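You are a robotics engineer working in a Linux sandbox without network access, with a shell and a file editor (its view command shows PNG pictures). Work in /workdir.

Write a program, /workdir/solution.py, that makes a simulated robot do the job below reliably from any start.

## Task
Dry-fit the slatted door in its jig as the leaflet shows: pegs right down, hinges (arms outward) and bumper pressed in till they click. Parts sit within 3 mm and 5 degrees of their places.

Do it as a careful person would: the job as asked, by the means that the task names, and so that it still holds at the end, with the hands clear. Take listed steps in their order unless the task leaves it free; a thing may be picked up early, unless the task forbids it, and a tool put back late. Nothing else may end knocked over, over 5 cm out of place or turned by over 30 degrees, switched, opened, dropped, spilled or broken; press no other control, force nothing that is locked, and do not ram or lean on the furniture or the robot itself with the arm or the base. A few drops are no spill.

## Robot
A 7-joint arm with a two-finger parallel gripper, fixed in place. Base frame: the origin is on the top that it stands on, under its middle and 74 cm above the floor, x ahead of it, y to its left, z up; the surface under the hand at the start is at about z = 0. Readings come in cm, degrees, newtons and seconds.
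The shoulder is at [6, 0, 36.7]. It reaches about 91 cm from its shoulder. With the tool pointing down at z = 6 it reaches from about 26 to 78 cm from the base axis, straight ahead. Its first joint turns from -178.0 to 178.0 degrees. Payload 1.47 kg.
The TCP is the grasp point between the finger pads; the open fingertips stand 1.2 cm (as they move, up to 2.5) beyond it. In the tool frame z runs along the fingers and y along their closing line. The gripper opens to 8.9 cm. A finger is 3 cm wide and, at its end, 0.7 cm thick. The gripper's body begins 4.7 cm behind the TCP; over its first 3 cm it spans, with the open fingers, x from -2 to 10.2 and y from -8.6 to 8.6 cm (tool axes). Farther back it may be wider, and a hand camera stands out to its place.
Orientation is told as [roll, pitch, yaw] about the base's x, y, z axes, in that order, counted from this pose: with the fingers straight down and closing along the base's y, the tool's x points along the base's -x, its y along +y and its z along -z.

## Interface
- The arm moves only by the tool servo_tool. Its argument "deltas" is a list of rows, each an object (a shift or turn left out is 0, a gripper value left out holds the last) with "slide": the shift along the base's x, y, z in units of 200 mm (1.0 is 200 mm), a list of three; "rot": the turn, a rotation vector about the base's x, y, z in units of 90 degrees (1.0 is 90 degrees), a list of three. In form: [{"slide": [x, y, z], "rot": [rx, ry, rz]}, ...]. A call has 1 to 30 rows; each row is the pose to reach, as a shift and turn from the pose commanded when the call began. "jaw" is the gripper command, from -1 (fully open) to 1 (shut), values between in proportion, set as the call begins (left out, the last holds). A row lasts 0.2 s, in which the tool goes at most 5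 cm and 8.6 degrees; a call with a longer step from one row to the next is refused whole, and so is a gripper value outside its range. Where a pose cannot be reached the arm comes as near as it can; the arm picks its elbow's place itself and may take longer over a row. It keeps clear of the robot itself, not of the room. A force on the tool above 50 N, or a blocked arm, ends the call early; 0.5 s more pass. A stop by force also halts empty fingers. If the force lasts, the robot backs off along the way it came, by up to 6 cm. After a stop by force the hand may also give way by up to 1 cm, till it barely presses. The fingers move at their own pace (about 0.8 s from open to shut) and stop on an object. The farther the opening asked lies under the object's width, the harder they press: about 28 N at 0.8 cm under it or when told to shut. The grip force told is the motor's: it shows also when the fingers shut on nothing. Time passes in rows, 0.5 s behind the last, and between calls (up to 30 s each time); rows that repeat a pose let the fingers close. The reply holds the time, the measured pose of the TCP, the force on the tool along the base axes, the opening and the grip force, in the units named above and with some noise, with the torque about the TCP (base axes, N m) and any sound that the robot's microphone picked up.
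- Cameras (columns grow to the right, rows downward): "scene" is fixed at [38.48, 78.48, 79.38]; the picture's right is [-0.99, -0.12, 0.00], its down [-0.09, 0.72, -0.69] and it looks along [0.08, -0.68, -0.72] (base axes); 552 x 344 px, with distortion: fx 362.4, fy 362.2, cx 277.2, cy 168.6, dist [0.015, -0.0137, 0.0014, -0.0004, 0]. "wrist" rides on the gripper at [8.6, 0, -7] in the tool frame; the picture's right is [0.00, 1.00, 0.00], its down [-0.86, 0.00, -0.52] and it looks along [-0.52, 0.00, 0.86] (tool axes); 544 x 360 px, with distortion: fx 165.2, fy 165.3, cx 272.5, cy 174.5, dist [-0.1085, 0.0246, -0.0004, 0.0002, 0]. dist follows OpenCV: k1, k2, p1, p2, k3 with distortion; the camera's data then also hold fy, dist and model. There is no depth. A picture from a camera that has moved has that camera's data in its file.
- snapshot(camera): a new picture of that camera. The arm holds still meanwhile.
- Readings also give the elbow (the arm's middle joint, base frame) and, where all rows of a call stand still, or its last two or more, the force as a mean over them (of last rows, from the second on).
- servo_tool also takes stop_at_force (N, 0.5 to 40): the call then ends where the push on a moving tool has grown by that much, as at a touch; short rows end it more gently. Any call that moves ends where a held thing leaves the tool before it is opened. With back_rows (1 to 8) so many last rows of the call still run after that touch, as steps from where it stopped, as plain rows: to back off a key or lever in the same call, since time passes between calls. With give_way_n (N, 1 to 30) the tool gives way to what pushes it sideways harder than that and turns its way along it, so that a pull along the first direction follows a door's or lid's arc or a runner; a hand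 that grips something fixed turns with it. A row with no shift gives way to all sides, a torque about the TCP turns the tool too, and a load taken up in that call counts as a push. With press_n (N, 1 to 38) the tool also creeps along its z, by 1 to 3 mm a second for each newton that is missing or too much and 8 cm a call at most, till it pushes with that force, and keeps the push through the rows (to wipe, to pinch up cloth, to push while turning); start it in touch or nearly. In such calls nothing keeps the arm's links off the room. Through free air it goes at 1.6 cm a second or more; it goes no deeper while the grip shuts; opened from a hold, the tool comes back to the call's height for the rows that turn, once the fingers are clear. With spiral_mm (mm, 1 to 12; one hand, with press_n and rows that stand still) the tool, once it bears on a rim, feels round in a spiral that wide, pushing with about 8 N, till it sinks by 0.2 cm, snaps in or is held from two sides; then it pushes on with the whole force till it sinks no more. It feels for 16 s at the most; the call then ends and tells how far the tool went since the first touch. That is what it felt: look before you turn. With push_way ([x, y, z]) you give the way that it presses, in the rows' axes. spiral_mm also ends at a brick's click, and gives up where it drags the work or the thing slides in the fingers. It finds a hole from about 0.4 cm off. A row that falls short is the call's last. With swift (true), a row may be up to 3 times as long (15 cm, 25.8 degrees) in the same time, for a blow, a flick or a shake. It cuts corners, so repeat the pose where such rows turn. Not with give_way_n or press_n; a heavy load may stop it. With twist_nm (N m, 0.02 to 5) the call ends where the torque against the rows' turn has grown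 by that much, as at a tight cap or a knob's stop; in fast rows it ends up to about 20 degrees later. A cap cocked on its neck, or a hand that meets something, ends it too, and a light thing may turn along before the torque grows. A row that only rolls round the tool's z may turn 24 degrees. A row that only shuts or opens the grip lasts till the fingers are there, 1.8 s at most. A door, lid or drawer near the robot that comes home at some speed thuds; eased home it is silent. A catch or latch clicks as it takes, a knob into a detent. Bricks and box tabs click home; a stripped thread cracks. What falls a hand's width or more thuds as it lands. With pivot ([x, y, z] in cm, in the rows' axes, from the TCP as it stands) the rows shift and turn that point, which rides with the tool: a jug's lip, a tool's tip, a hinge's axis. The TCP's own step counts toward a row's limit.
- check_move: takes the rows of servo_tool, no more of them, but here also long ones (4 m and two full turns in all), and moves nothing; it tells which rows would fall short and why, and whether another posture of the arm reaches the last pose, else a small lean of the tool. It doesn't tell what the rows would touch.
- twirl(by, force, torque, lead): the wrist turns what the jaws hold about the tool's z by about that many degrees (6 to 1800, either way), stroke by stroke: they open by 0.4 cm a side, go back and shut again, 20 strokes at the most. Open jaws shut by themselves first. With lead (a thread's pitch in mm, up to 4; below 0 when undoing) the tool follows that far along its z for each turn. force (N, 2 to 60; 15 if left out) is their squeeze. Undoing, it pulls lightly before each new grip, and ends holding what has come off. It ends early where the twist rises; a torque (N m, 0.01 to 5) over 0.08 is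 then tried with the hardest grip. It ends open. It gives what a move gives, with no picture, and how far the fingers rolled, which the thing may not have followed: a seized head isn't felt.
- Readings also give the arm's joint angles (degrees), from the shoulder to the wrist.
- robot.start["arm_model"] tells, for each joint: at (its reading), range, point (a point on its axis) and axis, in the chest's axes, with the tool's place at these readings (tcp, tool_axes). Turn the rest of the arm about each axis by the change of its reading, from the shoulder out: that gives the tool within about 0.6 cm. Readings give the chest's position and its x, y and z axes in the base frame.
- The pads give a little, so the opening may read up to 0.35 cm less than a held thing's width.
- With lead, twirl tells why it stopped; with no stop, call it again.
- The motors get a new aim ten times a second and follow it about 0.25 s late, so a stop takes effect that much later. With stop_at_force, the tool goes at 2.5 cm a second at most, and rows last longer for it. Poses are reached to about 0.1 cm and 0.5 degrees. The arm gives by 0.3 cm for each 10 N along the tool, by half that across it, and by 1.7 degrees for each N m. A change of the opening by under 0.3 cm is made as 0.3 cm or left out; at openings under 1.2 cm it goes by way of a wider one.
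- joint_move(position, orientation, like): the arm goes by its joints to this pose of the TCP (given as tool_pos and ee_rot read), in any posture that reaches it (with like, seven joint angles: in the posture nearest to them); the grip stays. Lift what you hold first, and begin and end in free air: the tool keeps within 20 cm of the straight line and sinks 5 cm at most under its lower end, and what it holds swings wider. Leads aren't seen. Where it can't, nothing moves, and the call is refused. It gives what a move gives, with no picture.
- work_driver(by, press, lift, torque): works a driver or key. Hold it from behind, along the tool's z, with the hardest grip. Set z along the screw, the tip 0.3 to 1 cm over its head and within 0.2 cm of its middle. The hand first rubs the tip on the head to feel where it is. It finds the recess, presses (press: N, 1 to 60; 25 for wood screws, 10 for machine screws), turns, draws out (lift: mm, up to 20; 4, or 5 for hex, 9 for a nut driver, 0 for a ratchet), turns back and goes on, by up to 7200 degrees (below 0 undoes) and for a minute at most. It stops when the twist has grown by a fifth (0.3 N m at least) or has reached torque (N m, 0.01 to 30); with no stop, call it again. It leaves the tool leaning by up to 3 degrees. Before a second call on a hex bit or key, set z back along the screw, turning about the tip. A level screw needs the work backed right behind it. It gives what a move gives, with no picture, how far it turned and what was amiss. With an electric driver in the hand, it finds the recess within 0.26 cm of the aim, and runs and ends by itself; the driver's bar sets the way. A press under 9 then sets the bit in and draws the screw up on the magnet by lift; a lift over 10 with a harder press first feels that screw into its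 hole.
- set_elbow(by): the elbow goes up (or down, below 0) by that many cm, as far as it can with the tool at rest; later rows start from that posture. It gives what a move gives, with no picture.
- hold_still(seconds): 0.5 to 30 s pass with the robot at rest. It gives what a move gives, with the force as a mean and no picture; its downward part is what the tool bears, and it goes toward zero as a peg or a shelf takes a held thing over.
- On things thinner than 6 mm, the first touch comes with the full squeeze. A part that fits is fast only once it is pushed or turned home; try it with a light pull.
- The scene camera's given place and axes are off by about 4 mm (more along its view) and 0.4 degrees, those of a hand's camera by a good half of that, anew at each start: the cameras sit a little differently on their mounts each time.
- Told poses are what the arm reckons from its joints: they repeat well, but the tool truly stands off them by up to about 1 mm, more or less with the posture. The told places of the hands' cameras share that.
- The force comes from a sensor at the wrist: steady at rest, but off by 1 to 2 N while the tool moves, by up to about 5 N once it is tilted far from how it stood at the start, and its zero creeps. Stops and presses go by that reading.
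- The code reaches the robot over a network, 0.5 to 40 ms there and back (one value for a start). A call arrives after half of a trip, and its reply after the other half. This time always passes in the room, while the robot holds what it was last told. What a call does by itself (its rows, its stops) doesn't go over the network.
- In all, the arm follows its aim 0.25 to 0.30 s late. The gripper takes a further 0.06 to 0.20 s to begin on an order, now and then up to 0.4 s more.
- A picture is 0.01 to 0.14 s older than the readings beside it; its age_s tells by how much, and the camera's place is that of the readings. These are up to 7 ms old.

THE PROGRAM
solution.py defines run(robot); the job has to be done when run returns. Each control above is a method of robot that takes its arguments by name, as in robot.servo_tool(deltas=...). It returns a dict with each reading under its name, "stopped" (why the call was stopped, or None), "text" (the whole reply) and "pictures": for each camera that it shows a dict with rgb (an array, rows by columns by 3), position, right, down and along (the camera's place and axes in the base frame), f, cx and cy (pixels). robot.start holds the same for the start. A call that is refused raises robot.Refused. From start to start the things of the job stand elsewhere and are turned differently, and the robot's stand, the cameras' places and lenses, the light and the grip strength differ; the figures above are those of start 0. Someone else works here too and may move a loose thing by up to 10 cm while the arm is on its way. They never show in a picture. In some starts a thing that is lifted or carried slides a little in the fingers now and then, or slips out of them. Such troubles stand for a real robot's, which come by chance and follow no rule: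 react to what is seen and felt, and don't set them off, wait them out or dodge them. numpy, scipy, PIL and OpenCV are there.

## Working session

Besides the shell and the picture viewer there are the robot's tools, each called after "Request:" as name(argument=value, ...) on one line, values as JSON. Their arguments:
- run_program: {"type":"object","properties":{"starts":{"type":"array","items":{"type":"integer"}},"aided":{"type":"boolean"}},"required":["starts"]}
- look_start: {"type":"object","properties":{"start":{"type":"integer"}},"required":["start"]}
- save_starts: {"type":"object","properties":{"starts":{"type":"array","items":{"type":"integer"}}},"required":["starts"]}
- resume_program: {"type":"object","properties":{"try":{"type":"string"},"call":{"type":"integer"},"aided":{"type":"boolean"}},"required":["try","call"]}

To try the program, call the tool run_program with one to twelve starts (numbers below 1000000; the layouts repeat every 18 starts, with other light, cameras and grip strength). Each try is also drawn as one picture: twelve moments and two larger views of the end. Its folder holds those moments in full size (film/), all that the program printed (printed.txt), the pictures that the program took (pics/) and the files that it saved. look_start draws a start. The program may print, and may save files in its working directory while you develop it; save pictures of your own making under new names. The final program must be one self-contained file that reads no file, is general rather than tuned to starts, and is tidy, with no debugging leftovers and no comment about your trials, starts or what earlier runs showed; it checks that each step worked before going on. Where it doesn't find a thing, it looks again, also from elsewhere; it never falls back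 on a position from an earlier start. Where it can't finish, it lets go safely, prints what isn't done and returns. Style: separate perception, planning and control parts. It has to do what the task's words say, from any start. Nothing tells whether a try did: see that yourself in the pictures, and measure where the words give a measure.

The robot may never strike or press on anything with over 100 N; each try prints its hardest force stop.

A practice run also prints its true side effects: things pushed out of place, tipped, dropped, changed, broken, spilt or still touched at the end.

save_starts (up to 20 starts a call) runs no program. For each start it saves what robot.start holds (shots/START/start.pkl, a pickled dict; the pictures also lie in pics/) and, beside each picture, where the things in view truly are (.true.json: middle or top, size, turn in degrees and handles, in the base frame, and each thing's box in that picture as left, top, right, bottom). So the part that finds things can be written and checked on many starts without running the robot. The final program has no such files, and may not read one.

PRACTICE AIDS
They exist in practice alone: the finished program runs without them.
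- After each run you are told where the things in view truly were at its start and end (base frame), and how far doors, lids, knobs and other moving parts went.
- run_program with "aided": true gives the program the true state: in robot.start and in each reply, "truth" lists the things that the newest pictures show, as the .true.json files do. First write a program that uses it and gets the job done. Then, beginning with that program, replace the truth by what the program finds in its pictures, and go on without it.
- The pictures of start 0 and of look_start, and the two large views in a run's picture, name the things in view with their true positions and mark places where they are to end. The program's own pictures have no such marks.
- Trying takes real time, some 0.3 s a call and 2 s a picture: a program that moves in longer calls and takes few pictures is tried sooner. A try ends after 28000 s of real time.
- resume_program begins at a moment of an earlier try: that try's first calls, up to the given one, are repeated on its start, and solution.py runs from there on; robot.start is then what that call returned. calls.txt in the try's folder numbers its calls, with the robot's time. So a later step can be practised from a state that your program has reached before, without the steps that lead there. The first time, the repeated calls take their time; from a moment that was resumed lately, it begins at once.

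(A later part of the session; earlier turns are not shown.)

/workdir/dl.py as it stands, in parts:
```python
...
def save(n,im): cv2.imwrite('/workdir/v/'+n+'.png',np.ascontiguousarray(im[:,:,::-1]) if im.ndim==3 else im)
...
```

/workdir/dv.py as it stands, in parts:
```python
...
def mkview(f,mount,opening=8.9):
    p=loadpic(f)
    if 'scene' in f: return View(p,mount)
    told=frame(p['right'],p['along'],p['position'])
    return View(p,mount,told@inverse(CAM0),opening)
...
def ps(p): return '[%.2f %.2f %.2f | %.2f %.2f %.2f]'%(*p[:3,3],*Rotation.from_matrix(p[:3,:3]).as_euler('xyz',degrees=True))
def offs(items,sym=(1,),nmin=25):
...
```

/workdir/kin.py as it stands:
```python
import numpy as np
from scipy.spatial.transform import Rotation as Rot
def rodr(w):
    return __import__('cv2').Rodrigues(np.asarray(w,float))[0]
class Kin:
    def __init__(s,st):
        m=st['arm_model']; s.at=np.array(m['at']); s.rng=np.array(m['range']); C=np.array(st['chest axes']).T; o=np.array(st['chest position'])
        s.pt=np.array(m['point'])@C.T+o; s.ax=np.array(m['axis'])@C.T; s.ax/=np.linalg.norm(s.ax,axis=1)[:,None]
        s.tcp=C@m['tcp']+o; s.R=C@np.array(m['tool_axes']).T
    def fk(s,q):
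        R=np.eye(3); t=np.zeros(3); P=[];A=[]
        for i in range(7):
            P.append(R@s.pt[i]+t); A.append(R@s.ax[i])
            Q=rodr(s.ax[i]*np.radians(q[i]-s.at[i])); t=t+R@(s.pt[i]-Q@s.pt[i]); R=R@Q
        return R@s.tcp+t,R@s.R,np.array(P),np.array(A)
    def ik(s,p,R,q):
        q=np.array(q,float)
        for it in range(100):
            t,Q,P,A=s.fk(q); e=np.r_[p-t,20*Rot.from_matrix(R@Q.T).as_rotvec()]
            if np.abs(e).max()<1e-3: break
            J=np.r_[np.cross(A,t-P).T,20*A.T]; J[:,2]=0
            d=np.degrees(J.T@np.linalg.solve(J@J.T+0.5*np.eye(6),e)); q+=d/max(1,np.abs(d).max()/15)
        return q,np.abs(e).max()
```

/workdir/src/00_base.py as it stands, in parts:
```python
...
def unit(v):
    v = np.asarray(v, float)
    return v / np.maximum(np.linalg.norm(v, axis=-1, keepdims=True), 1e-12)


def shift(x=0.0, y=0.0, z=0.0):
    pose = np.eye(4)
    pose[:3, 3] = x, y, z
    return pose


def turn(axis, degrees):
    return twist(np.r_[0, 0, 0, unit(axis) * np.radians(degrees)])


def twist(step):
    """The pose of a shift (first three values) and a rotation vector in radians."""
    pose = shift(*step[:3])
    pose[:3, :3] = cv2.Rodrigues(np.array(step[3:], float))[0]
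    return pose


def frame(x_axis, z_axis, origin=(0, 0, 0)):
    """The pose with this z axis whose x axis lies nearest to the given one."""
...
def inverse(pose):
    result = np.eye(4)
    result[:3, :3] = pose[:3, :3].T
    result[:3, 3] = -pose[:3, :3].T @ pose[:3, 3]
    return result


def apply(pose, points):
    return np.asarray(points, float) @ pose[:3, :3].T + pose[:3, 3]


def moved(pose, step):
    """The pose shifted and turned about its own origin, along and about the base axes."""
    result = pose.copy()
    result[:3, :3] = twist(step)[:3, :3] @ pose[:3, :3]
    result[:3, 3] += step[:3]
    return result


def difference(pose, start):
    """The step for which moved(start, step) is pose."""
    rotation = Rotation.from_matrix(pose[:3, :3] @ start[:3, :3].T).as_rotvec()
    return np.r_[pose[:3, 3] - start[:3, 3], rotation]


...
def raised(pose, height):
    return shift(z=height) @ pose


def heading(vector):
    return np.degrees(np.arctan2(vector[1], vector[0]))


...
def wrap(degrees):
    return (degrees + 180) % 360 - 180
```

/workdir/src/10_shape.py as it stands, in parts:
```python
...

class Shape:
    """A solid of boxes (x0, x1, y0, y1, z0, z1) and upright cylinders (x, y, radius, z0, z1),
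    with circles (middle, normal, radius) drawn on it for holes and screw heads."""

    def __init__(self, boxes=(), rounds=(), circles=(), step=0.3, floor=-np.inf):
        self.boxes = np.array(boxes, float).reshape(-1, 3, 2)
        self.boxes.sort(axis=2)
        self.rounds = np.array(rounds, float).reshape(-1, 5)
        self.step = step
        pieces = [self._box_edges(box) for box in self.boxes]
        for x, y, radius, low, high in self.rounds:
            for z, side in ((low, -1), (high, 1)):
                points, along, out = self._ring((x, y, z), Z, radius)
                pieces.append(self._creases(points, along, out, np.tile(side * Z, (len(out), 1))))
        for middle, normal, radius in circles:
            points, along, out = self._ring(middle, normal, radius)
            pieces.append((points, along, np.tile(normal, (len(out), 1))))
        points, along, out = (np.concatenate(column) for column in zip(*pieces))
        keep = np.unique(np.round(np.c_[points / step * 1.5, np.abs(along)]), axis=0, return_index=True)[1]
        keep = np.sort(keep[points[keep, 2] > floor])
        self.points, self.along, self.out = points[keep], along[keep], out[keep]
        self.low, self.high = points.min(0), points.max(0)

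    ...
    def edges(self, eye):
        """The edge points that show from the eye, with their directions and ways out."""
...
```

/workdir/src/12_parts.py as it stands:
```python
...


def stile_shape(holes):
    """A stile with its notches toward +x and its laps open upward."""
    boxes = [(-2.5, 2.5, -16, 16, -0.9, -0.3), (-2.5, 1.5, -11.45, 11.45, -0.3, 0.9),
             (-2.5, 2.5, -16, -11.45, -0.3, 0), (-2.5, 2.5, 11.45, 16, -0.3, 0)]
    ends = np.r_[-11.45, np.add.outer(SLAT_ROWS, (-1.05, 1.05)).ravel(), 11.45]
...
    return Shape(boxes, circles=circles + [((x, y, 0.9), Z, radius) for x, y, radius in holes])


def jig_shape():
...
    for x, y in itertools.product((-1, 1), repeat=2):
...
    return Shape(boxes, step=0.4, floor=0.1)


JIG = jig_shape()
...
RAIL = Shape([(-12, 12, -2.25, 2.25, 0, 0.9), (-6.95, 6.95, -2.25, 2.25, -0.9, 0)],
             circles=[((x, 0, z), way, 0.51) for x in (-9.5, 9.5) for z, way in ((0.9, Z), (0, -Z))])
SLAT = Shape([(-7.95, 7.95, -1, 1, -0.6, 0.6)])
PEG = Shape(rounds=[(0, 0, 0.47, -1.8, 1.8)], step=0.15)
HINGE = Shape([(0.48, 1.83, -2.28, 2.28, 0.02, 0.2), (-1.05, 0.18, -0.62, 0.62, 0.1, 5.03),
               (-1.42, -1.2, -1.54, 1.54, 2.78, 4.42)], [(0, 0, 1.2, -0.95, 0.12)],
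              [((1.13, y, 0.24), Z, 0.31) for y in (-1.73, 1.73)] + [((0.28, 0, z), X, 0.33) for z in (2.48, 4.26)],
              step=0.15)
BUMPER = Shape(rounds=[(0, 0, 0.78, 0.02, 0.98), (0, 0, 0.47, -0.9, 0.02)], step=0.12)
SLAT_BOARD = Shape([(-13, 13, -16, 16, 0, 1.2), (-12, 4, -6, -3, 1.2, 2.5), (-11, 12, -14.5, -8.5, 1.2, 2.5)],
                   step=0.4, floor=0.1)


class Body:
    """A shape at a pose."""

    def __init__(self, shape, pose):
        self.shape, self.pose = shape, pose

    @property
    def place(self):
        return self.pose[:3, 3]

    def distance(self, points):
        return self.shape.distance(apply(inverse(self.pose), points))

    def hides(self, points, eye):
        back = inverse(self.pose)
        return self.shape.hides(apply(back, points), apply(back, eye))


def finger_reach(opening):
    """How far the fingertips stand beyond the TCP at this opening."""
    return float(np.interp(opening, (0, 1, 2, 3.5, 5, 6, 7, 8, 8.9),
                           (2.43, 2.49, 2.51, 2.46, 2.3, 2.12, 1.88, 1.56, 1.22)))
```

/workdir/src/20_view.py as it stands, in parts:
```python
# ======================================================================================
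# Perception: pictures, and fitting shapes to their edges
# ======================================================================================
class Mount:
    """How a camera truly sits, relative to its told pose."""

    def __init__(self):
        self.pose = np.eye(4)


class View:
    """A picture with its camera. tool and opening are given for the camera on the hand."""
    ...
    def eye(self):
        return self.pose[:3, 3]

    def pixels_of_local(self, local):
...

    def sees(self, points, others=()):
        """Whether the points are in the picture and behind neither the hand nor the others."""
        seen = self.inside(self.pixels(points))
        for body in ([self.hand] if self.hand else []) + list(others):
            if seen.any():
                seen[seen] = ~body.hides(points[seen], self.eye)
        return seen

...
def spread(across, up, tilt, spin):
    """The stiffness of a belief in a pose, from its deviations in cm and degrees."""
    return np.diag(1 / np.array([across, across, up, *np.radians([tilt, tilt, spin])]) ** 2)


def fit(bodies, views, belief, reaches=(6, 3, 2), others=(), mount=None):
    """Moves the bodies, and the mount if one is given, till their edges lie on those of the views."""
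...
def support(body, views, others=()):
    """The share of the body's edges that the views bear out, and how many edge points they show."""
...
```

```bash
cd /workdir; cat > src/25_search.py <<'E'
# ======================================================================================
# Perception: searching a stretch of the bench for a shape
# ======================================================================================

# Log ratios red/green and blue/green against neutral grey, and their tolerance.
COLOURS = {"grey": (-0.01, 0.0, 0.07), "fibre": (0.17, -0.24, 0.09), "red": (0.62, -0.07, 0.25),
           "oak": (0.14, -0.25, 0.09), "walnut": (0.27, -0.19, 0.1), "green": (-0.14, -0.09, 0.07),
           "beech": (0.36, -0.6, 0.22), "steel": (0.04, -0.08, 0.13), "black": (0.0, 0.0, 0.3)}


def patch(x0, x1, y0, y1, z, step=1.0):
    """Points spread over a level rectangle."""
    xs, ys = (np.linspace(a, b, int(abs(b - a) / step) + 1) for a, b in ((x0, x1), (y0, y1)))
    return np.array([(x, y, z) for x in xs for y in ys])


def tint(rgb):
    return np.log((rgb[..., ::2] + 4) / (rgb[..., 1:2] + 4))


def likeness(view, rgb, colour):
    """How well these pixels match a colour, from 0 to 1."""
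    *wanted, tolerance = COLOURS[colour]
    match = np.exp(-0.5 * ((tint(rgb) - view.mount.grey - wanted) ** 2).sum(-1) / tolerance ** 2)
    if colour == "black":
        match = match / (1 + (rgb.mean(-1) / 70) ** 6)
    return match


def colours_at(view, points):
    return cv2.remap(view.smooth, view.pixels(points)[None].astype(np.float32), None, cv2.INTER_LINEAR)[0]


def colour_match(body, views, others=()):
    """How well the body's faces show their colours in the views, from 0 to 1."""
    shares = []
    for colour, points in body.shape.paint:
        points, found = apply(body.pose, points), []
        for view in views:
            seen = view.sees(points, [other for other in others if other is not body])
            if seen.any():
                found.append(likeness(view, colours_at(view, points[seen]), colour))
        if found:
            shares.append(np.concatenate(found).mean())
    return float(np.mean(shares)) if shares else 0.0


class Chart:
    """What the views show of a level stretch of the bench, as maps at any height."""

    def __init__(self, views, origin, limits, cell, margin):
        self.views, self.origin, self.cell = views, origin, cell
        self.border = int(margin / cell) + 2
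        self.xs, self.ys = (np.arange(a - self.border * cell, b + self.border * cell, cell)
                            for a, b in np.reshape(limits, (2, 2)))
        self.layer = max(0.4, 1.5 * cell)
        self._flat, self._maps = {}, {}

    def _flattened(self, level):
        if level not in self._flat:
            grid = apply(self.origin, np.stack(np.broadcast_arrays(self.xs, self.ys[:, None], level * self.layer), -1))
            self._flat[level] = []
            for view in self.views:
                pixels = view.pixels(grid).astype(np.float32)
                clear = cv2.remap(view.clear(), pixels, None, cv2.INTER_NEAREST) > 0
                rates = [np.linalg.norm(np.gradient(pixels, axis=k), axis=-1) for k in (0, 1)]
                rate = np.sqrt(rates[0] * rates[1]) + 1e-6
                if clear.any():
                    blur = max(0.1, 0.4 * float(np.percentile(rate[clear], 70)) - 0.4)
                    rgb = cv2.remap(cv2.GaussianBlur(view.smooth, (0, 0), blur), pixels, None, cv2.INTER_LINEAR,
                                    borderMode=cv2.BORDER_REPLICATE)
                    self._flat[level].append((view, rgb, np.minimum(rate, 1), clear * rate ** 2))
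        return self._flat[level]

    def _blend(self, level, measure):
        flat = self._flattened(level)
        total = sum(weight for *_, weight in flat) + np.full((len(self.ys), len(self.xs)), 1e-3)
        return sum(measure(view, rgb, rate) * weight for view, rgb, rate, weight in flat) / total

    @staticmethod
    def _edge_field(view, rgb, rate):
        dx, dy = (cv2.Sobel(rgb, -1, i, 1 - i, scale=1 / 8) for i in (1, 0))
        light = cv2.GaussianBlur(rgb.mean(2), (0, 0), 2) + 40
        field = ((dx + 1j * dy) ** 2).mean(2) / (light * rate) ** 2
        return field / (np.abs(field) + 0.03 ** 2)

    def map(self, level, what):
        """The map of a colour, or of edges that run in one of twelve directions."""
        if (level, what) not in self._maps:
            if what in COLOURS:
                values = self._blend(level, lambda view, rgb, rate: likeness(view, rgb, what))
            elif what == "edges":
                values = self._blend(level, self._edge_field)
            else:
                values = np.maximum(-(self.map(level, "edges") * np.exp(-2j * np.pi * what / 12)).real, 0)
            self._maps[level, what] = values.astype(np.complex64 if what == "edges" else np.float32)
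        return self._maps[level, what]

    def _mean_at(self, points, kinds):
        border, (rows, columns) = self.border, (len(self.ys), len(self.xs))
        spots = np.round(points / (self.cell, self.cell, self.layer)).astype(int).tolist()
        spots = {(*spot, kind) for spot, kind in zip(spots, kinds)}
        total = np.zeros((rows - 2 * border, columns - 2 * border), np.float32)
        for i, j, level, kind in spots:
            total += self.map(level, kind)[border + j:rows - border + j, border + i:columns - border + i]
        return total / len(spots)

    def search(self, shape, rests, spins, count, apart):
        """The best poses of the shape, lying in one of the rests and spun by one of the angles."""
        found = []
        for rest in rests:
            points, along, _ = shape.edges(apply(inverse(rest), (0, 0, 1e3)))
            stride = max(1, len(points) // 200)
            points, along = apply(rest, points[::stride]), along[::stride] @ rest[:3, :3].T
            level = np.abs(along[:, 2]) < 0.8
            points, headings = points[level], heading(along[level].T)
            for spin in spins:
                spun = turn(Z, spin)
                score = self._mean_at(apply(spun, points), (np.round((headings + spin) / 15).astype(int) % 12).tolist())
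                colours = [self._mean_at(apply(spun @ rest, spots), itertools.repeat(colour))
                           for colour, spots in shape.paint]
                score *= 0.15 + np.mean(colours, axis=0)
                peaks = np.argwhere((score == cv2.dilate(score, np.ones((7, 7), np.uint8))) & (score > 0.02))
                for j, i in peaks[np.argsort(-score[tuple(peaks.T)])[:count]]:
                    place = shift(self.xs[i + self.border], self.ys[j + self.border])
                    found.append((score[j, i], self.origin @ place @ spun @ rest))
        best = []
        for score, pose in sorted(found, key=lambda entry: -entry[0])[:100 * count]:
            if len(best) < count and all(shape.apart(pose, other) > apart for _, other in best):
                best.append((score, pose))
        return best


E
python3 - <<'E'
s=open('/workdir/src/10_shape.py').read()
s=s.replace('''    with circles (middle, normal, radius) drawn on it for holes and screw heads."""

    def __init__(self, boxes=(), rounds=(), circles=(), step=0.3, floor=-np.inf):
''','''    with circles (middle, normal, radius) drawn on it for holes and screw heads.
    paint lists (colour, points that show it); twins are the turns that leave the shape as it is."""

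    def __init__(self, boxes=(), rounds=(), circles=(), paint=(), twins=(), step=0.3, floor=-np.inf):
''')
s=s.replace("        self.step = step\n","        self.step, self.paint, self.twins = step, paint, [np.eye(4), *twins]\n        self.is_round = not len(self.boxes)\n")
s=s.replace('''    def distance(self, points):''','''    def apart(self, pose, other):
        """How far the shape's corners lie apart at two poses, whichever way round it is taken."""
        corners = np.array(list(itertools.product(*zip(self.low, self.high)))) * (Z if self.is_round else 1)
        return min(np.linalg.norm(apply(pose @ twin, corners) - apply(other, corners), axis=1).max()
                   for twin in self.twins)

    def distance(self, points):''')
s=s.replace('''class Shape:''','''def patch(x0, x1, y0, y1, z, step=1.0):
    """Points spread over a level rectangle."""
    xs, ys = (np.linspace(a, b, int(abs(b - a) / step) + 1) for a, b in ((x0, x1), (y0, y1)))
    return np.array([(x, y, z) for x in xs for y in ys])


class Shape:''')
open('/workdir/src/10_shape.py','w').write(s)
s=open('/workdir/src/25_search.py').read()
a=s.index('def patch('); b=s.index('def tint(')
s=s[:a]+s[b:]
open('/workdir/src/25_search.py','w').write(s)
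s=open('/workdir/src/20_view.py').read()
s=s.replace('''    """How a camera truly sits, relative to its told pose."""

    def __init__(self):
        self.pose = np.eye(4)
''','''    """How a camera truly sits, relative to its told pose, and the tint in which it shows grey."""

    def __init__(self):
        self.pose, self.grey = np.eye(4), np.array([0.02, -0.06])
''')
s=s.replace('''    def sees(self''','''    def clear(self):
        """The mask of the pixels that the hand does not cover."""
        mask = np.zeros(self.rgb.shape[:2], np.uint8)
        mask[2:-2, 2:-2] = 1
        for box in self.hand.shape.boxes if self.hand else ():
            grid = np.array(list(itertools.product(*(np.linspace(*ends, 5) for ends in box))))
            local = apply(inverse(self.pose) @ self.tool, grid)
            pixels = self.pixels_of_local(local[local[:, 2] > 0.4 * np.linalg.norm(local, axis=1)])
            if len(pixels):
                cv2.fillConvexPoly(mask, cv2.convexHull(np.round(pixels).astype(np.int32)), 0)
        return mask

    def sees(self''')
open('/workdir/src/20_view.py','w').write(s)
s=open('/workdir/src/12_parts.py').read()
a=s.index('class Body')
s='''SLAT_ROWS = (-8.35, -4.175, 0.0, 4.175, 8.35)
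HALF_TURN = turn(Z, 180)


def stile_shape(holes):
    """A stile with its notches toward +x and its laps open upward."""
    boxes = [(-2.5, 2.5, -16, 16, -0.9, -0.3), (-2.5, 1.5, -11.45, 11.45, -0.3, 0.9),
             (-2.5, 2.5, -16, -11.45, -0.3, 0), (-2.5, 2.5, 11.45, 16, -0.3, 0)]
    ends = np.r_[-11.45, np.add.outer(SLAT_ROWS, (-1.05, 1.05)).ravel(), 11.45]
    boxes += [(1.5, 2.5, a, b, -0.3, 0.9) for a, b in ends.reshape(-1, 2)]
    circles = [((0, y, z), way, 0.51) for y in (-13.75, 13.75) for z, way in ((0, Z), (-0.9, -Z))]
    return Shape(boxes, circles=circles + [((x, y, 0.9), Z, radius) for x, y, radius in holes],
                 paint=[("oak", np.r_[patch(-2, 1, -5, 5, 0.9, 1.5), patch(-1.5, 1.5, -15, 15, 0.3, 3)])])


def jig_shape():
    boxes = [(-14, 14, -18, 18, 0, 2), (-6.92, 6.92, -11.42, 11.42, 2, 2.58)]
    for x, y in itertools.product((-1, 1), repeat=2):
        boxes += [(12.08 * x, 13.62 * x, 8.45 * y, 15 * y, 2, 2.62), (4.45 * x, 11.5 * x, 16.08 * y, 17.58 * y, 2, 2.62)]
    fences = np.r_[patch(-12.85, -12.85, 9.5, 14, 2.6), patch(-10.5, -5.5, 16.8, 16.8, 2.6)]
    paint = [("red", fences), ("red", fences * (1, -1, 1)), ("grey", patch(-5, 5, -10, 10, 2.6, 4)),
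             ("fibre", np.r_[patch(-9.5, -9.5, -14, 14, 2, 3), patch(9.5, 9.5, -14, 14, 2, 3)])]
    return Shape(boxes, paint=paint, step=0.4, floor=0.1)


JIG = jig_shape()
HINGE_STILE = stile_shape([(-0.7, y, 1.32) for y in (-7.8, 7.8)])
BUMPER_STILE = stile_shape([(-0.6, 0, 0.52)])
RAIL = Shape([(-12, 12, -2.25, 2.25, 0, 0.9), (-6.95, 6.95, -2.25, 2.25, -0.9, 0)],
             circles=[((x, 0, z), way, 0.51) for x in (-9.5, 9.5) for z, way in ((0.9, Z), (0, -Z))],
             paint=[("oak", patch(-11, 11, -1.4, 1.4, 0.9, 2))], twins=[HALF_TURN])
SLAT = Shape([(-7.95, 7.95, -1, 1, -0.58, 0.58)], paint=[("walnut", patch(-7.4, 7.4, -0.5, 0.5, 0.6))],
             twins=[HALF_TURN, turn(X, 180), turn(Y, 180)])
PEG = Shape(rounds=[(0, 0, 0.47, -1.8, 1.8)], paint=[("beech", np.outer(np.linspace(-0.3, 1.6, 6), Z))],
            twins=[turn(X, 180)], step=0.15)
HINGE = Shape([(0.48, 1.83, -2.28, 2.28, 0.02, 0.2), (-1.05, 0.18, -0.62, 0.62, 0.1, 5.03),
               (-1.42, -1.2, -1.54, 1.54, 2.78, 4.42)], [(0, 0, 1.2, -0.95, 0.12)],
              [((1.13, y, 0.24), Z, 0.31) for y in (-1.73, 1.73)] + [((0.28, 0, z), X, 0.33) for z in (2.48, 4.26)],
              paint=[("steel", np.outer(np.linspace(0, 4.8, 9), Z) - 0.4 * X)], step=0.15)
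BUMPER = Shape(rounds=[(0, 0, 0.78, 0.02, 0.98), (0, 0, 0.47, -0.9, 0.02)],
               paint=[("black", np.r_[patch(-0.3, 0.3, -0.3, 0.3, 0.35, 0.3), patch(-0.3, 0.3, -0.3, 0.3, 0.7, 0.3)])],
               step=0.12)
SLAT_BOARD = Shape([(-13, 13, -16, 16, 0, 1.2), (-12, 4, -6, -3, 1.2, 2.5), (-11, 12, -14.5, -8.5, 1.2, 2.5)],
                   paint=[("green", np.r_[patch(-12, 12, -7.2, -7.2, 1.2, 2), patch(6, 12, -6, -2, 1.2, 2)]),
                          ("fibre", np.r_[patch(-10, 11, -14, -9, 2.5, 3), patch(-11, 3, -5.5, -3.5, 2.5, 2)])],
                   step=0.4, floor=0.1)
FRAME_BOARD = Shape([(-16.5, 16.5, -17, 17, 0, 1.2)], paint=[("green", patch(-15.5, 15.5, -16, 16, 1.2, 4))],
                    twins=[HALF_TURN], step=0.4, floor=0.1)


'''+s[a:]
open('/workdir/src/12_parts.py','w').write(s)
E
cat > t7.py <<'E'
from dv import *
for i in list(range(18))+[18,20,27,33,34,45,51,1000]:
    T=json.load(open(f'shots/{i}/pics/000_scene.true.json'))['things']; j=T[0]
    v=mkview(f'shots/{i}/pics/000_scene.png',Mount()); t=time.time()
    r=Chart([v],np.eye(4),(-20,85,-75,75),0.8,24).search(JIG,[np.eye(4)],np.arange(0,360,4),3,8)
    b=Body(JIG,r[0][1]); fit([b],[v],spread(2,.1,.2,4),(4,3,2))
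    print(i,np.round([x[0] for x in r],2),np.round(gap(b.pose,flat(*j['centre'][:2],0,j['yaw'])),1),'%.2f %.2f %.1fs'%(support(b,[v])[0],colour_match(b,[v]),time.time()-t),end=' | ')
M=Mount(); V=[mkview(f,M) for f in sorted(glob.glob('runs/005_start1/pics/*wrist.png'))[1:]]
M.pose,ps_=pickle.load(open('v/cal1.pkl','rb'))
F=Body(FRAME_BOARD,flat(74.9,-18.6,0,134.6)); print(); offs([(F,V[10:],[Body(s,p) for s,p in zip([JIG,HINGE_STILE,BUMPER_STILE,RAIL,RAIL],ps_)])],sym=())
print(ps(inverse(ps_[0])@F.pose))
def o(v,P,xr,yr,s=40):
    xs=np.arange(xr[0],xr[1],1/s);ys=np.arange(yr[1],yr[0],-1/s)
    G=apply(P,np.stack(list(np.meshgrid(xs,ys))+[np.zeros((len(ys),len(xs)))],-1))
    return dl.grid(cv2.remap(v.rgb,v.pixels(G).astype(np.float32),None,cv2.INTER_CUBIC),xr,yr,s,2)
save('a',np.hstack([o(V[32],F.pose@shift(z=1.2),(-22,20),(-22,22),14),o(V[15],F.pose@shift(z=1.2),(-22,20),(-22,22),14)]))
E
python3 t7.py
```

```text
0 [0.67 0.4  0.32] [0.6 0.2] 0.69 0.85 0.2s | 1 [0.73 0.43 0.38] [0.3 0. ] 0.68 0.93 0.2s | 2 [0.72 0.43 0.32] [0.1 0.3] 0.65 0.93 0.2s | 3 [0.73 0.44 0.33] [0.3 0.5] 0.72 0.87 0.2s | 4 [0.58 0.32 0.29] [1.1 0.2] 0.66 0.74 0.2s | 5 [0.71 0.42 0.33] [1.  0.2] 0.69 0.88 0.2s | 6 [0.63 0.37 0.34] [0.5 0.4] 0.67 0.80 0.2s | 7 [0.73 0.41 0.32] [1.5 0.2] 0.68 0.87 0.2s | 8 [0.63 0.31 0.29] [0.6 0.2] 0.72 0.76 0.2s | 9 [0.54 0.37 0.33] [0.5 0.2] 0.62 0.75 0.2s | 10 [0.51 0.27 0.27] [0.9 0.3] 0.69 0.65 0.2s | 11 [0.62 0.36 0.29] [0.7 0.2] 0.74 0.72 0.2s | 12 [0.62 0.36 0.34] [0.8 0.1] 0.65 0.84 0.2s | 13 [0.65 0.35 0.3 ] [0.3 0.2] 0.71 0.81 0.2s | 14 [0.58 0.32 0.32] [2.8 0.4] 0.63 0.74 0.2s | 15 [0.69 0.39 0.32] [0.4 0.2] 0.78 0.86 0.2s | 16 [0.61 0.33 0.28] [0.6 0.2] 0.67 0.77 0.2s | 17 [0.72 0.43 0.34] [0.7 0.2] 0.71 0.90 0.2s | 18 [0.77 0.45 0.33] [0.6 0.2] 0.65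 0.94 0.2s | 20 [0.65 0.38 0.32] [1.4 0.6] 0.74 0.86 0.2s | 27 [0.59 0.32 0.31] [0.9 0.3] 0.61 0.74 0.2s | 33 [0.72 0.43 0.36] [1.4 0.4] 0.69 0.93 0.2s | 34 [0.61 0.34 0.32] [0.5 0.2] 0.76 0.76 0.2s | 45 [0.75 0.45 0.36] [0.4 0.4] 0.75 0.89 0.2s | 51 [0.7  0.44 0.32] [1.  0.2] 0.70 0.89 0.2s | 1000 [0.77 0.44 0.36] [0.3 0.5] 0.73 0.90 0.2s | 
  x(-17.00,1.20)->(-16.93,1.13) n510  x(17.00,1.20)->(17.15,1.11) n620  y(16.50,1.20)->(16.50,1.14) n532
[-32.11 0.10 0.04 | 0.00 0.02 -0.34]
```

View /workdir/v/a.png

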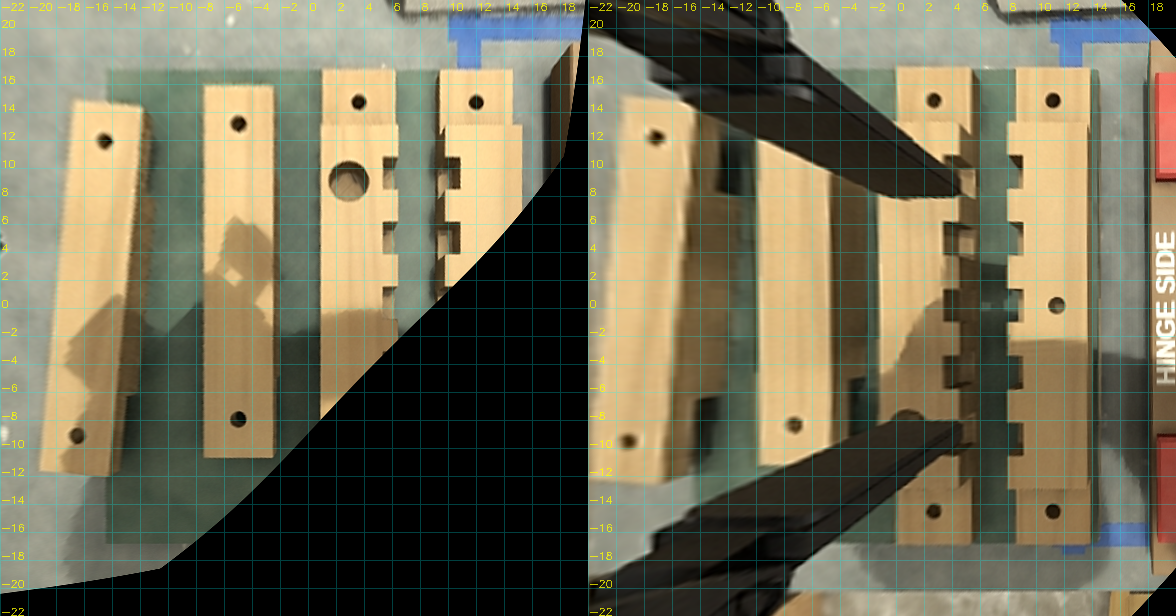

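```bash
cd /workdir; sed -i 's/Shape(\[(-16.5, 16.5, -17, 17, 0, 1.2)\], paint=\[("green", patch(-15.5, 15.5, -16, 16, 1.2, 4))\]/Shape([(-15, 15, -17, 17, 0, 1.2)], paint=[("green", patch(-14, 14, -16, 16, 1.2, 4))]/' src/12_parts.py
cat > src/40_kin.py <<'E'
# ======================================================================================
# Planning: what the arm can reach, and with how much room
# ======================================================================================

FINGERS_DOWN = turn(Y, 180)


def tool_pose(place, facing, pitch=0.0):
    """The tool at a place, its camera looking toward a heading, its fingers swung that way by pitch."""
    return shift(*place) @ turn(Z, facing) @ turn(Y, -pitch) @ FINGERS_DOWN


class Kinematics:
    """The arm's joints, from the model that the robot gives at the start."""

    def __init__(self, start):
        model = start["arm_model"]
        chest = frame(start["chest axes"][0], start["chest axes"][2], start["chest position"])
        self.zero, self.limits = np.array(model["at"]), np.array(model["range"])
        self.points = apply(chest, model["point"])
        self.axes = unit(np.array(model["axis"]) @ chest[:3, :3].T)
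        self.tool = chest @ frame(model["tool_axes"][0], model["tool_axes"][2], model["tcp"])
        self.shoulder = self.points[1]

    def chain(self, joints):
        """The tool's pose, and each joint's place and axis."""
        rotation, offset = np.eye(3), np.zeros(3)
        points, axes = np.zeros((7, 3)), np.zeros((7, 3))
        for k, angle in enumerate(np.radians(joints - self.zero)):
            points[k], axes[k] = rotation @ self.points[k] + offset, rotation @ self.axes[k]
            rotation = rotation @ cv2.Rodrigues(self.axes[k] * angle)[0]
            offset = points[k] - rotation @ self.points[k]
        pose = shift(*offset)
        pose[:3, :3] = rotation
        return pose @ self.tool, points, axes

    def solve(self, pose, seed):
        """The joints near the seed that reach the pose with the elbow's swing held, or None."""
        joints = np.array(seed, float)
        for _ in range(60):
            tool, points, axes = self.chain(joints)
            error = np.r_[pose[:3, 3] - tool[:3, 3], 20 * cv2.Rodrigues(pose[:3, :3] @ tool[:3, :3].T)[0].ravel()]
            if np.abs(error).max() < 0.02:
                return joints
            rates = np.r_[np.cross(axes, tool[:3, 3] - points).T, 20 * axes.T]
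            rates[:, 2] = 0
            step = np.degrees(rates.T @ np.linalg.solve(rates @ rates.T + 0.3 * np.eye(6), error))
            joints += step / max(1, np.abs(step).max() / 20)
            joints[3] = max(joints[3], 24)
        return None

    def slack(self, joints):
        """By how many degrees the joints stay inside their ranges."""
        margins = np.minimum(joints - self.limits[:, 0], self.limits[:, 1] - joints)
        return min((margins - (0, 0, 0, 0, 10, 0, 10)).min() - 2, joints[3] - 32)

    def posture(self, pose):
        """The joints that reach the pose with the elbow up and the wrist twisted least, or None."""
        toward = pose[:3, 3] - 24.7 * pose[:3, 2] - self.shoulder
        if np.linalg.norm(toward) > 72.6:
            return None
        bearing = heading(toward)
        spin = wrap(bearing - heading(pose[:3, 1]) - 90)
        for wrist in (0, 70, -70):
            joints = self.solve(pose, (bearing, 25, 0, 115, wrist, 40, spin - wrist))
            if joints is not None:
                joints[4:] = wrap(joints[4:])
                if self.slack(joints) > 0 and abs(joints[4]) < 135:
                    return joints
        return None

    def route(self, joints, start, goal, goal_joints):
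        """Tool poses along the straight line from start to goal, turning as the joints best allow."""
        count = int(max(np.abs(goal_joints - joints).max() / 5, gap(start, goal)[0] / 2.5, 1))
        shares = np.arange(1, count + 1) / count
        rough = [self.chain(joints + share * (goal_joints - joints))[0] for share in np.r_[0, shares]]
        swept = sum(np.degrees(difference(b, a)[5]) for a, b in zip(rough, rough[1:]))
        whole = goal[:3, :3] @ start[:3, :3].T
        spin = np.degrees(np.arctan2(whole[1, 0] - whole[0, 1], whole[0, 0] + whole[1, 1]))
        spin += 360 * np.round((swept - spin) / 360)
        rest = difference(turn(Z, -spin) @ goal, start)[3:]
        poses = []
        for share in shares:
            pose = turn(Z, share * spin) @ twist(np.r_[0, 0, 0, share * rest]) @ start
            pose[:3, 3] = start[:3, 3] + share * (goal[:3, 3] - start[:3, 3])
            poses.append(pose)
        return poses


E
cat > src/60_arm.py <<'E'
# ======================================================================================
# Control: the arm and the gripper
# ======================================================================================

FULLY_OPEN = 8.9


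class Setback(Exception):
    """A step did not work out; the job looks afresh and tries again."""


class Arm:
    """Moves the tool. pose is where it is read to be, aim is where it was last told to be."""

    def __init__(self, robot):
        self.robot, self.kinematics = robot, Kinematics(robot.start)
        self.mounts = {"wrist": Mount(), "scene": Mount()}
        self.clicks = 0
        self._read(robot.start)
        self.aim = self.pose

    def _read(self, reply):
        self.reply, self.stopped = reply, reply["stopped"]
        self.pose = shift(*reply["tool_pos"])
        self.pose[:3, :3] = Rotation.from_euler("xyz", reply["ee_rot"], degrees=True).as_matrix()
        self.pose = self.pose @ FINGERS_DOWN
        self.joints, self.opening = np.array(reply["joint angles"]), reply["grip_width"]
        self.force = np.array(reply.get("mean force", reply["contact_force"]))
        self.clicks += "click" in reply["text"].lower()

    def view(self, camera="wrist", picture=None):
        picture = picture or self.robot.snapshot(camera=camera)["pictures"][camera]
        if camera == "wrist":
            return View(picture, self.mounts[camera], self.pose, self.opening)
        return View(picture, self.mounts[camera])

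    def _rows(self, poses):
        steps = [difference(pose, self.aim) for pose in poses]
        return [{"slide": (step[:3] / 20).tolist(), "rot": (step[3:] / (np.pi / 2)).tolist()} for step in steps]

    def _servo(self, poses, **options):
        """Runs up to 30 rows. Returns whether they all ran."""
        start = self.aim
        self._read(self.robot.servo_tool(deltas=self._rows(poses), **options))
        self.aim = poses[-1]
        if self.stopped or gap(self.pose, self.aim)[0] > 1.6:
            way = unit(poses[-1][:3, 3] - start[:3, 3])
            self.aim = shift(*(way * (way @ (self.pose[:3, 3] - self.aim[:3, 3])))) @ self.aim
            off, askew = gap(self.pose, self.aim)
            if off > 0.3 or askew > 1.0:
                self.aim = self.pose
            return False
        return True

    def follow(self, waypoints, pace=3.5, **options):
        """Goes through the poses at up to pace cm a row. Returns whether it got to the last."""
        poses, last = [], self.aim
        for waypoint in waypoints:
            distance, angle = gap(waypoint, last)
            count, step = int(max(distance / pace, angle / 8)) + 1, difference(waypoint, last)
            poses += [moved(last, step * k / count) for k in range(1, count + 1)]
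            last = waypoint
        return all(self._servo(poses[k:k + 30], **options) for k in range(0, len(poses), 30))

    def line(self, goal, pace=3.5, **options):
        return self.follow([goal], pace, **options)

    def feel(self, goal, force=4.0, pace=0.1):
        """Goes slowly toward the goal. Returns whether it touched something on the way."""
        return not self.line(goal, pace, stop_at_force=force)

    def settle(self, goal, within=0.025, degrees=0.13, tries=6):
        """Works the joints' stiction out till the read pose is the goal."""
        for _ in range(tries):
            off, askew = gap(self.pose, goal)
            if off < within and askew < degrees:
                break
            step = difference(goal, self.pose)
            self._servo([moved(self.aim, np.r_[0.7 * step[:3], 0.45 * step[3:] * (askew >= degrees)])])

    def grip(self, opening):
        self._servo([self.aim], jaw=float(np.clip(1 - 2 * opening / FULLY_OPEN, -1, 1)))

    def wait(self, seconds=0.5):
        self._read(self.robot.hold_still(seconds=seconds))

    def repose(self, goal, joints):
        """Goes to the goal by the joints, ending in the given posture. Returns whether it did."""
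        angles = Rotation.from_matrix((goal @ FINGERS_DOWN)[:3, :3]).as_euler("xyz", degrees=True)
        try:
            self._read(self.robot.joint_move(position=goal[:3, 3].tolist(), orientation=angles.tolist(),
                                             like=joints.tolist()))
        except self.robot.Refused:
            return False
        arrived = not self.stopped and gap(self.pose, goal)[0] < 0.5
        self.aim = goal if arrived else self.pose
        return arrived


E
cat > src/45_room.py <<'E'
def box_points(box, step):
    """Points spread over a box's faces."""
    axes = [np.linspace(a, b, int(np.ceil(abs(b - a) / step)) + 1) for a, b in np.reshape(box, (3, 2))]
    grid = np.array(list(itertools.product(*axes)))
    return grid[((grid == grid.min(0)) | (grid == grid.max(0))).any(1)]


HAND_BODY = np.concatenate([box_points((-2.2, 2.2, -6, 6, -8, -4.7), 1.5), box_points((-3.9, 3.9, -6.4, 6.4, -16, -7.7), 2),
                            box_points((6.8, 10.3, -1.8, 1.8, -10, -5), 1.2), box_points((-6.8, -4, -2, 2, -15, -9.5), 2),
                            box_points((-4.6, 4.6, -4.6, 4.6, -30, -16), 3.1)])


def finger_points(opening):
    """Points on the fingers and their links, in the tool's frame."""
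    tip, half = finger_reach(opening), opening / 2
    one = np.concatenate([box_points((-1.5, 1.5, half, half + 0.7, tip - 3.6, tip), 0.6),
                          box_points((-1.1, 1.1, half + 0.7, half + 1.2, tip - 3.6, tip - 1.2), 0.8),
                          box_points((-1.9, 1.9, half + 0.4, half + 2.0, tip - 5.8, tip - 3.9), 1.3),
                          box_points((-2, 2, half, 5.6 + 0.34 * opening, -7.7, min(-4.7, tip - 6)), 1.4)])
    return np.r_[one, one * (1, -1, 1)]


def leaflet_room(jig, points):
    """How far the points stay from the leaflet, which leans back behind the jig."""
    _, y, z = apply(inverse(jig.pose), points).T
    return np.maximum((21.8 - y) * 0.866 + z * 0.5, z - 27)


E
cat > build.sh <<'E'
#!/bin/sh
# usage: build.sh [extra file appended after the sources]
cd /workdir; cat src/*.py $1 > solution.py
E
chmod +x build.sh
cat > x_survey.py <<'E'
def run(robot):
    arm=Arm(robot); K=arm.kinematics
    v=arm.view('scene',robot.start['pictures']['scene'])
    jig=Body(JIG,Chart([v],np.eye(4),(-20,85,-75,75),0.8,24).search(JIG,[np.eye(4)],np.arange(0,360,4),1,8)[0][1]); fit([jig],[v],spread(2,.01,.02,4),(4,3,2))
    yaw=heading(jig.pose[:3,0])
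    arm.line(raised(arm.aim,max(0,36-arm.aim[2,3])))
    g=tool_pose(apply(jig.pose,(0,0,32)),yaw+90); q=K.posture(g)
    if q is None: g=tool_pose(apply(jig.pose,(0,0,32)),yaw-90); q=K.posture(g)
    ok=arm.repose(g,q); out=[] if ok else ['repose failed']
    for x,y,z,f in ((0,0,22,90),(0,0,16,180),(0,0,22,270),(0,0,16,0),(-22,0,20,270),(-36,0,18,90),(-36,0,18,180),(-40,0,15,270),(20,-8,17,90),(36,-8,17,90),(36,-8,17,270),(20,-8,17,270),(30,5,20,180)):
        u=turn(Z,f)[:3,0]; p=apply(jig.pose,np.array([x,y,z])+u*(8.6-.25*(z+5)))
        for _ in range(20):
            g=tool_pose(p,yaw+f); q=K.posture(g)
            if q is not None: break
            d=(p-K.shoulder)*(1,1,0); p=p+unit(d)*(1.5 if np.linalg.norm(d)<45 else -1.5)
        if q is None: out.append(f'skip {x} {f}'); continue
        if not arm.follow(K.route(arm.joints,arm.aim,g,q)): out.append(f'short {x} {f} {arm.stopped} {arm.joints} {q.round()}')
        elif np.abs(arm.joints-q).max()>35: out.append(f'drift {x} {f} {arm.joints.round()} {q.round()}'); arm.repose(g,q)
        arm.view()
    arm.view('scene'); print(*out,sep='\n')
E
./build.sh x_survey.py
```

```text
(no output)
```

Request:
run_program(starts=[2,5,13,16])

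```text
start 2: the program ran to its end; ended at 67 s after 28 calls; force stops 0; side effects: none; picture: runs/008_start2/film.png
truly, at the start (base frame, cm): door jig middle [52.3, 11.3, 1.4], turned 135.0 degrees; hinge stile middle [72.4, -8.1, 2.1], turned 135.0 degrees; bumper stile middle [66.8, -2.4, 2.1], turned 135.0 degrees; half-lap rail middle [76.5, -15.0, 2.1], turned -135.0 degrees; half-lap rail middle [85.4, -21.5, 2.0], turned 66.0 degrees; walnut slat middle [33.1, 20.4, 1.8], turned -135.0 degrees; walnut slat middle [29.6, 23.9, 1.8], turned -135.0 degrees; walnut slat middle [26.0, 27.4, 1.8], turned -135.0 degrees; walnut slat middle [22.5, 31.0, 1.8], turned -135.0 degrees; walnut slat middle [19.0, 34.5, 1.8], turned -135.0 degrees; corner peg middle [41.4, 28.6, 3.0], turned 135.0 degrees; corner peg middle [38.5, 31.5, 3.0], turned 135.0 degrees; corner peg middle [35.7, 34.3, 3.0], turned 135.0 degrees; corner peg middle [32.9, 37.1, 3.0], turned 135.0 degrees; press-in hinge middle [53.1, 37.3, 1.9], turned 19.0 degrees; press-in hinge middle [38.1, 41.9, 4.5], turned 135.0 degrees
truly, at the end (base frame, cm): door jig middle [52.3, 11.3, 1.4], turned 135.0 degrees; hinge stile middle [72.4, -8.1, 2.1], turned 135.0 degrees; bumper stile middle [66.8, -2.4, 2.1], turned 135.0 degrees; half-lap rail middle [76.5, -15.0, 2.1], turned -135.0 degrees; half-lap rail middle [85.4, -21.5, 2.0], turned 66.0 degrees; walnut slat middle [33.1, 20.4, 1.8], turned -135.0 degrees; walnut slat middle [29.6, 23.9, 1.8], turned -135.0 degrees; walnut slat middle [26.0, 27.4, 1.8], turned -135.0 degrees; walnut slat middle [22.5, 31.0, 1.8], turned -135.0 degrees; walnut slat middle [19.0, 34.5, 1.8], turned -135.0 degrees; corner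 peg middle [41.4, 28.6, 3.0], turned 135.0 degrees; corner peg middle [38.5, 31.5, 3.0], turned 135.0 degrees; corner peg middle [35.7, 34.3, 3.0], turned 135.0 degrees; corner peg middle [32.9, 37.1, 3.0], turned 135.0 degrees; press-in hinge middle [53.1, 37.3, 1.9], turned 19.0 degrees; press-in hinge middle [38.1, 41.9, 4.5], turned 135.0 degrees
skip 36 270
skip 20 270

start 5: the program ran to its end; ended at 76 s after 32 calls; force stops 0; side effects: none; picture: runs/008_start5/film.png
truly, at the start (base frame, cm): door jig middle [30.0, -24.0, 1.4], turned 90.0 degrees; hinge stile middle [27.9, -52.4, 2.1], turned 89.0 degrees; bumper stile middle [28.0, -44.4, 2.1], turned 89.0 degrees; half-lap rail middle [25.7, -60.2, 2.1], turned 179.0 degrees; half-lap rail middle [26.7, -68.1, 2.1], turned -10.0 degrees; walnut slat middle [22.8, -4.0, 1.8], turned 180.0 degrees; walnut slat middle [22.8, 1.0, 1.8], turned 180.0 degrees; walnut slat middle [22.8, 6.0, 1.8], turned 180.0 degrees; walnut slat middle [22.8, 11.0, 1.8], turned 180.0 degrees; walnut slat middle [22.8, 16.0, 1.8], turned 180.0 degrees; corner peg middle [34.5, -4.0, 3.0], turned 90.0 degrees; press-in hinge middle [48.4, -4.9, 2.2], turned 0.0 degrees; press-in hinge middle [41.5, 7.7, 4.5], turned 90.0 degrees; push-in bumper middle [46.0, 15.8, 2.0], turned 96.0 degrees; slat parts board middle [30.0, 6.0, 1.3], turned 90.0 degrees
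truly, at the end (base frame, cm): door jig middle [30.0, -24.0, 1.4], turned 90.0 degrees; hinge stile middle [27.9, -52.4, 2.1], turned 89.0 degrees; bumper stile middle [28.0, -44.4, 2.1], turned 89.0 degrees; half-lap rail middle [25.7, -60.2, 2.1], turned 179.0 degrees; half-lap rail middle [26.7, -68.1, 2.1], turned -10.0 degrees; walnut slat middle [22.8, -4.0, 1.8], turned 180.0 degrees; walnut slat middle [22.8, 1.0, 1.8], turned 180.0 degrees; walnut slat middle [22.8, 6.0, 1.8], turned 180.0 degrees; walnut slat middle [22.8, 11.0, 1.8], turned 180.0 degrees; walnut slat middle [22.8, 16.0, 1.8], turned 180.0 degrees; corner peg middle [34.5, -4.0, 3.0], turned 90.0 degrees; corner peg middle [34.5, 0.0, 3.0], turned 90.0 degrees; corner peg middle [34.5, 4.0, 3.0], turned 90.0 degrees; corner peg middle [34.5, 8.0, 3.0], turned 90.0 degrees; press-in hinge middle [48.4, -4.9, 2.2], turned 0.0 degrees; press-in hinge middle [41.5, 7.7, 4.5], turned 90.0 degrees
drift 36 90 [-13. -16.  37. 160.  17.  34.   9.] [ 21. -13.   0. 161.  -0.  32.  21.]
skip 20 270

start 13: the program ran to its end; ended at 76 s after 32 calls; force stops 0; side effects: none; picture: runs/008_start13/film.png
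truly, at the start (base frame, cm): door jig middle [40.0, 26.0, 1.4], turned 90.0 degrees; hinge stile middle [40.2, -2.8, 2.1], turned 93.0 degrees; bumper stile middle [39.8, 5.2, 2.1], turned 93.0 degrees; half-lap rail middle [33.6, -10.2, 2.1], turned -177.0 degrees; half-lap rail middle [33.5, -20.8, 2.1], turned -159.0 degrees; walnut slat middle [32.8, 46.0, 1.8], turned -180.0 degrees; walnut slat middle [32.8, 51.0, 1.8], turned -180.0 degrees; walnut slat middle [32.8, 56.0, 1.8], turned -180.0 degrees; walnut slat middle [32.8, 61.0, 1.8], turned -180.0 degrees; walnut slat middle [32.8, 66.0, 1.8], turned -180.0 degrees; corner peg middle [44.5, 46.0, 3.0], turned 90.0 degrees; corner peg middle [44.5, 50.0, 3.0], turned 90.0 degrees; corner peg middle [44.5, 54.0, 3.0], turned 90.0 degrees; corner peg middle [44.5, 58.0, 3.0], turned 90.0 degrees; press-in hinge middle [51.5, 48.7, 4.5], turned 90.0 degrees; press-in hinge middle [51.5, 57.7, 4.5], turned 90.0 degrees
truly, at the end (base frame, cm): door jig middle [40.0, 26.0, 1.4], turned 90.0 degrees; hinge stile middle [40.2, -2.8, 2.1], turned 93.0 degrees; bumper stile middle [39.8, 5.2, 2.1], turned 93.0 degrees; half-lap rail middle [33.6, -10.2, 2.1], turned -177.0 degrees; half-lap rail middle [33.5, -20.8, 2.1], turned -159.0 degrees; walnut slat middle [32.8, 46.0, 1.8], turned -180.0 degrees; walnut slat middle [32.8, 51.0, 1.8], turned -180.0 degrees; walnut slat middle [32.8, 56.0, 1.8], turned -180.0 degrees; walnut slat middle [32.8, 61.0, 1.8], turned -180.0 degrees; walnut slat middle [32.8, 66.0, 1.8], turned -180.0 degrees; corner peg middle [44.5, 46.0, 3.0], turned 90.0 degrees; corner peg middle [44.5, 50.0, 3.0], turned 90.0 degrees; corner peg middle [44.5, 54.0, 3.0], turned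 90.0 degrees; corner peg middle [44.5, 58.0, 3.0], turned 90.0 degrees; press-in hinge middle [51.5, 48.7, 4.5], turned 90.0 degrees; press-in hinge middle [51.5, 57.7, 4.5], turned 90.0 degrees
skip -22 270
drift -36 90 [ 20. -14. -40. 156. -16.  36.  -7.] [-18. -11.   0. 157.  -0.  35. -18.]
drift 36 270 [  44.   74.   37.   30.  -36.   81. -118.] [  54.   70.    0.   33.   -0.   77. -126.]

start 16: the program ran to its end; ended at 74 s after 32 calls; force stops 0; side effects: none; picture: runs/008_start16/film.png
truly, at the start (base frame, cm): door jig middle [45.0, -19.0, 1.4], turned 90.0 degrees; hinge stile middle [44.0, -47.4, 2.1], turned 89.0 degrees; bumper stile middle [44.1, -39.4, 2.1], turned 89.0 degrees; half-lap rail middle [41.9, -55.2, 2.1], turned 179.0 degrees; half-lap rail middle [50.3, -65.9, 2.1], turned -22.0 degrees; walnut slat middle [37.8, 1.0, 1.8], turned -180.0 degrees; walnut slat middle [37.8, 6.0, 1.8], turned -180.0 degrees; walnut slat middle [37.8, 11.0, 1.8], turned -180.0 degrees; walnut slat middle [37.8, 16.0, 1.8], turned -180.0 degrees; walnut slat middle [37.8, 21.0, 1.8], turned -180.0 degrees; corner peg middle [49.5, 1.0, 3.0], turned 90.0 degrees; corner peg middle [49.5, 5.0, 3.0], turned 90.0 degrees; corner peg middle [49.5, 9.0, 3.0], turned 90.0 degrees; corner peg middle [49.5, 13.0, 3.0], turned 90.0 degrees; press-in hinge middle [55.0, -3.1, 2.4], turned -103.0 degrees; press-in hinge middle [62.6, 13.8, 2.1], turned -12.0 degrees
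truly, at the end (base frame, cm): door jig middle [45.0, -19.0, 1.4], turned 90.0 degrees; hinge stile middle [44.0, -47.4, 2.1], turned 89.0 degrees; bumper stile middle [44.1, -39.4, 2.1], turned 89.0 degrees; half-lap rail middle [41.9, -55.2, 2.1], turned 179.0 degrees; half-lap rail middle [50.3, -65.9, 2.1], turned -22.0 degrees; walnut slat middle [37.8, 1.0, 1.8], turned -180.0 degrees; walnut slat middle [37.8, 6.0, 1.8], turned -180.0 degrees; walnut slat middle [37.8, 11.0, 1.8], turned -180.0 degrees; walnut slat middle [37.8, 16.0, 1.8], turned -180.0 degrees; walnut slat middle [37.8, 21.0, 1.8], turned -180.0 degrees; corner peg middle [49.5, 1.0, 3.0], turned 90.0 degrees; corner peg middle [49.5, 5.0, 3.0], turned 90.0 degrees; corner peg middle [49.5, 9.0, 3.0], turned 90.0 degrees; corner peg middle [49.5, 13.0, 3.0], turned 90.0 degrees; press-in hinge middle [55.0, -3.1, 2.4], turned -103.0 degrees; press-in hinge middle [62.6, 13.8, 2.1], turned -12.0 degrees
drift 36 270 [ -27.   36.   50.  111.  -36.   50. -138.] [  18.   24.    0.  112.   -0.   43. -162.]
skip 20 270
```

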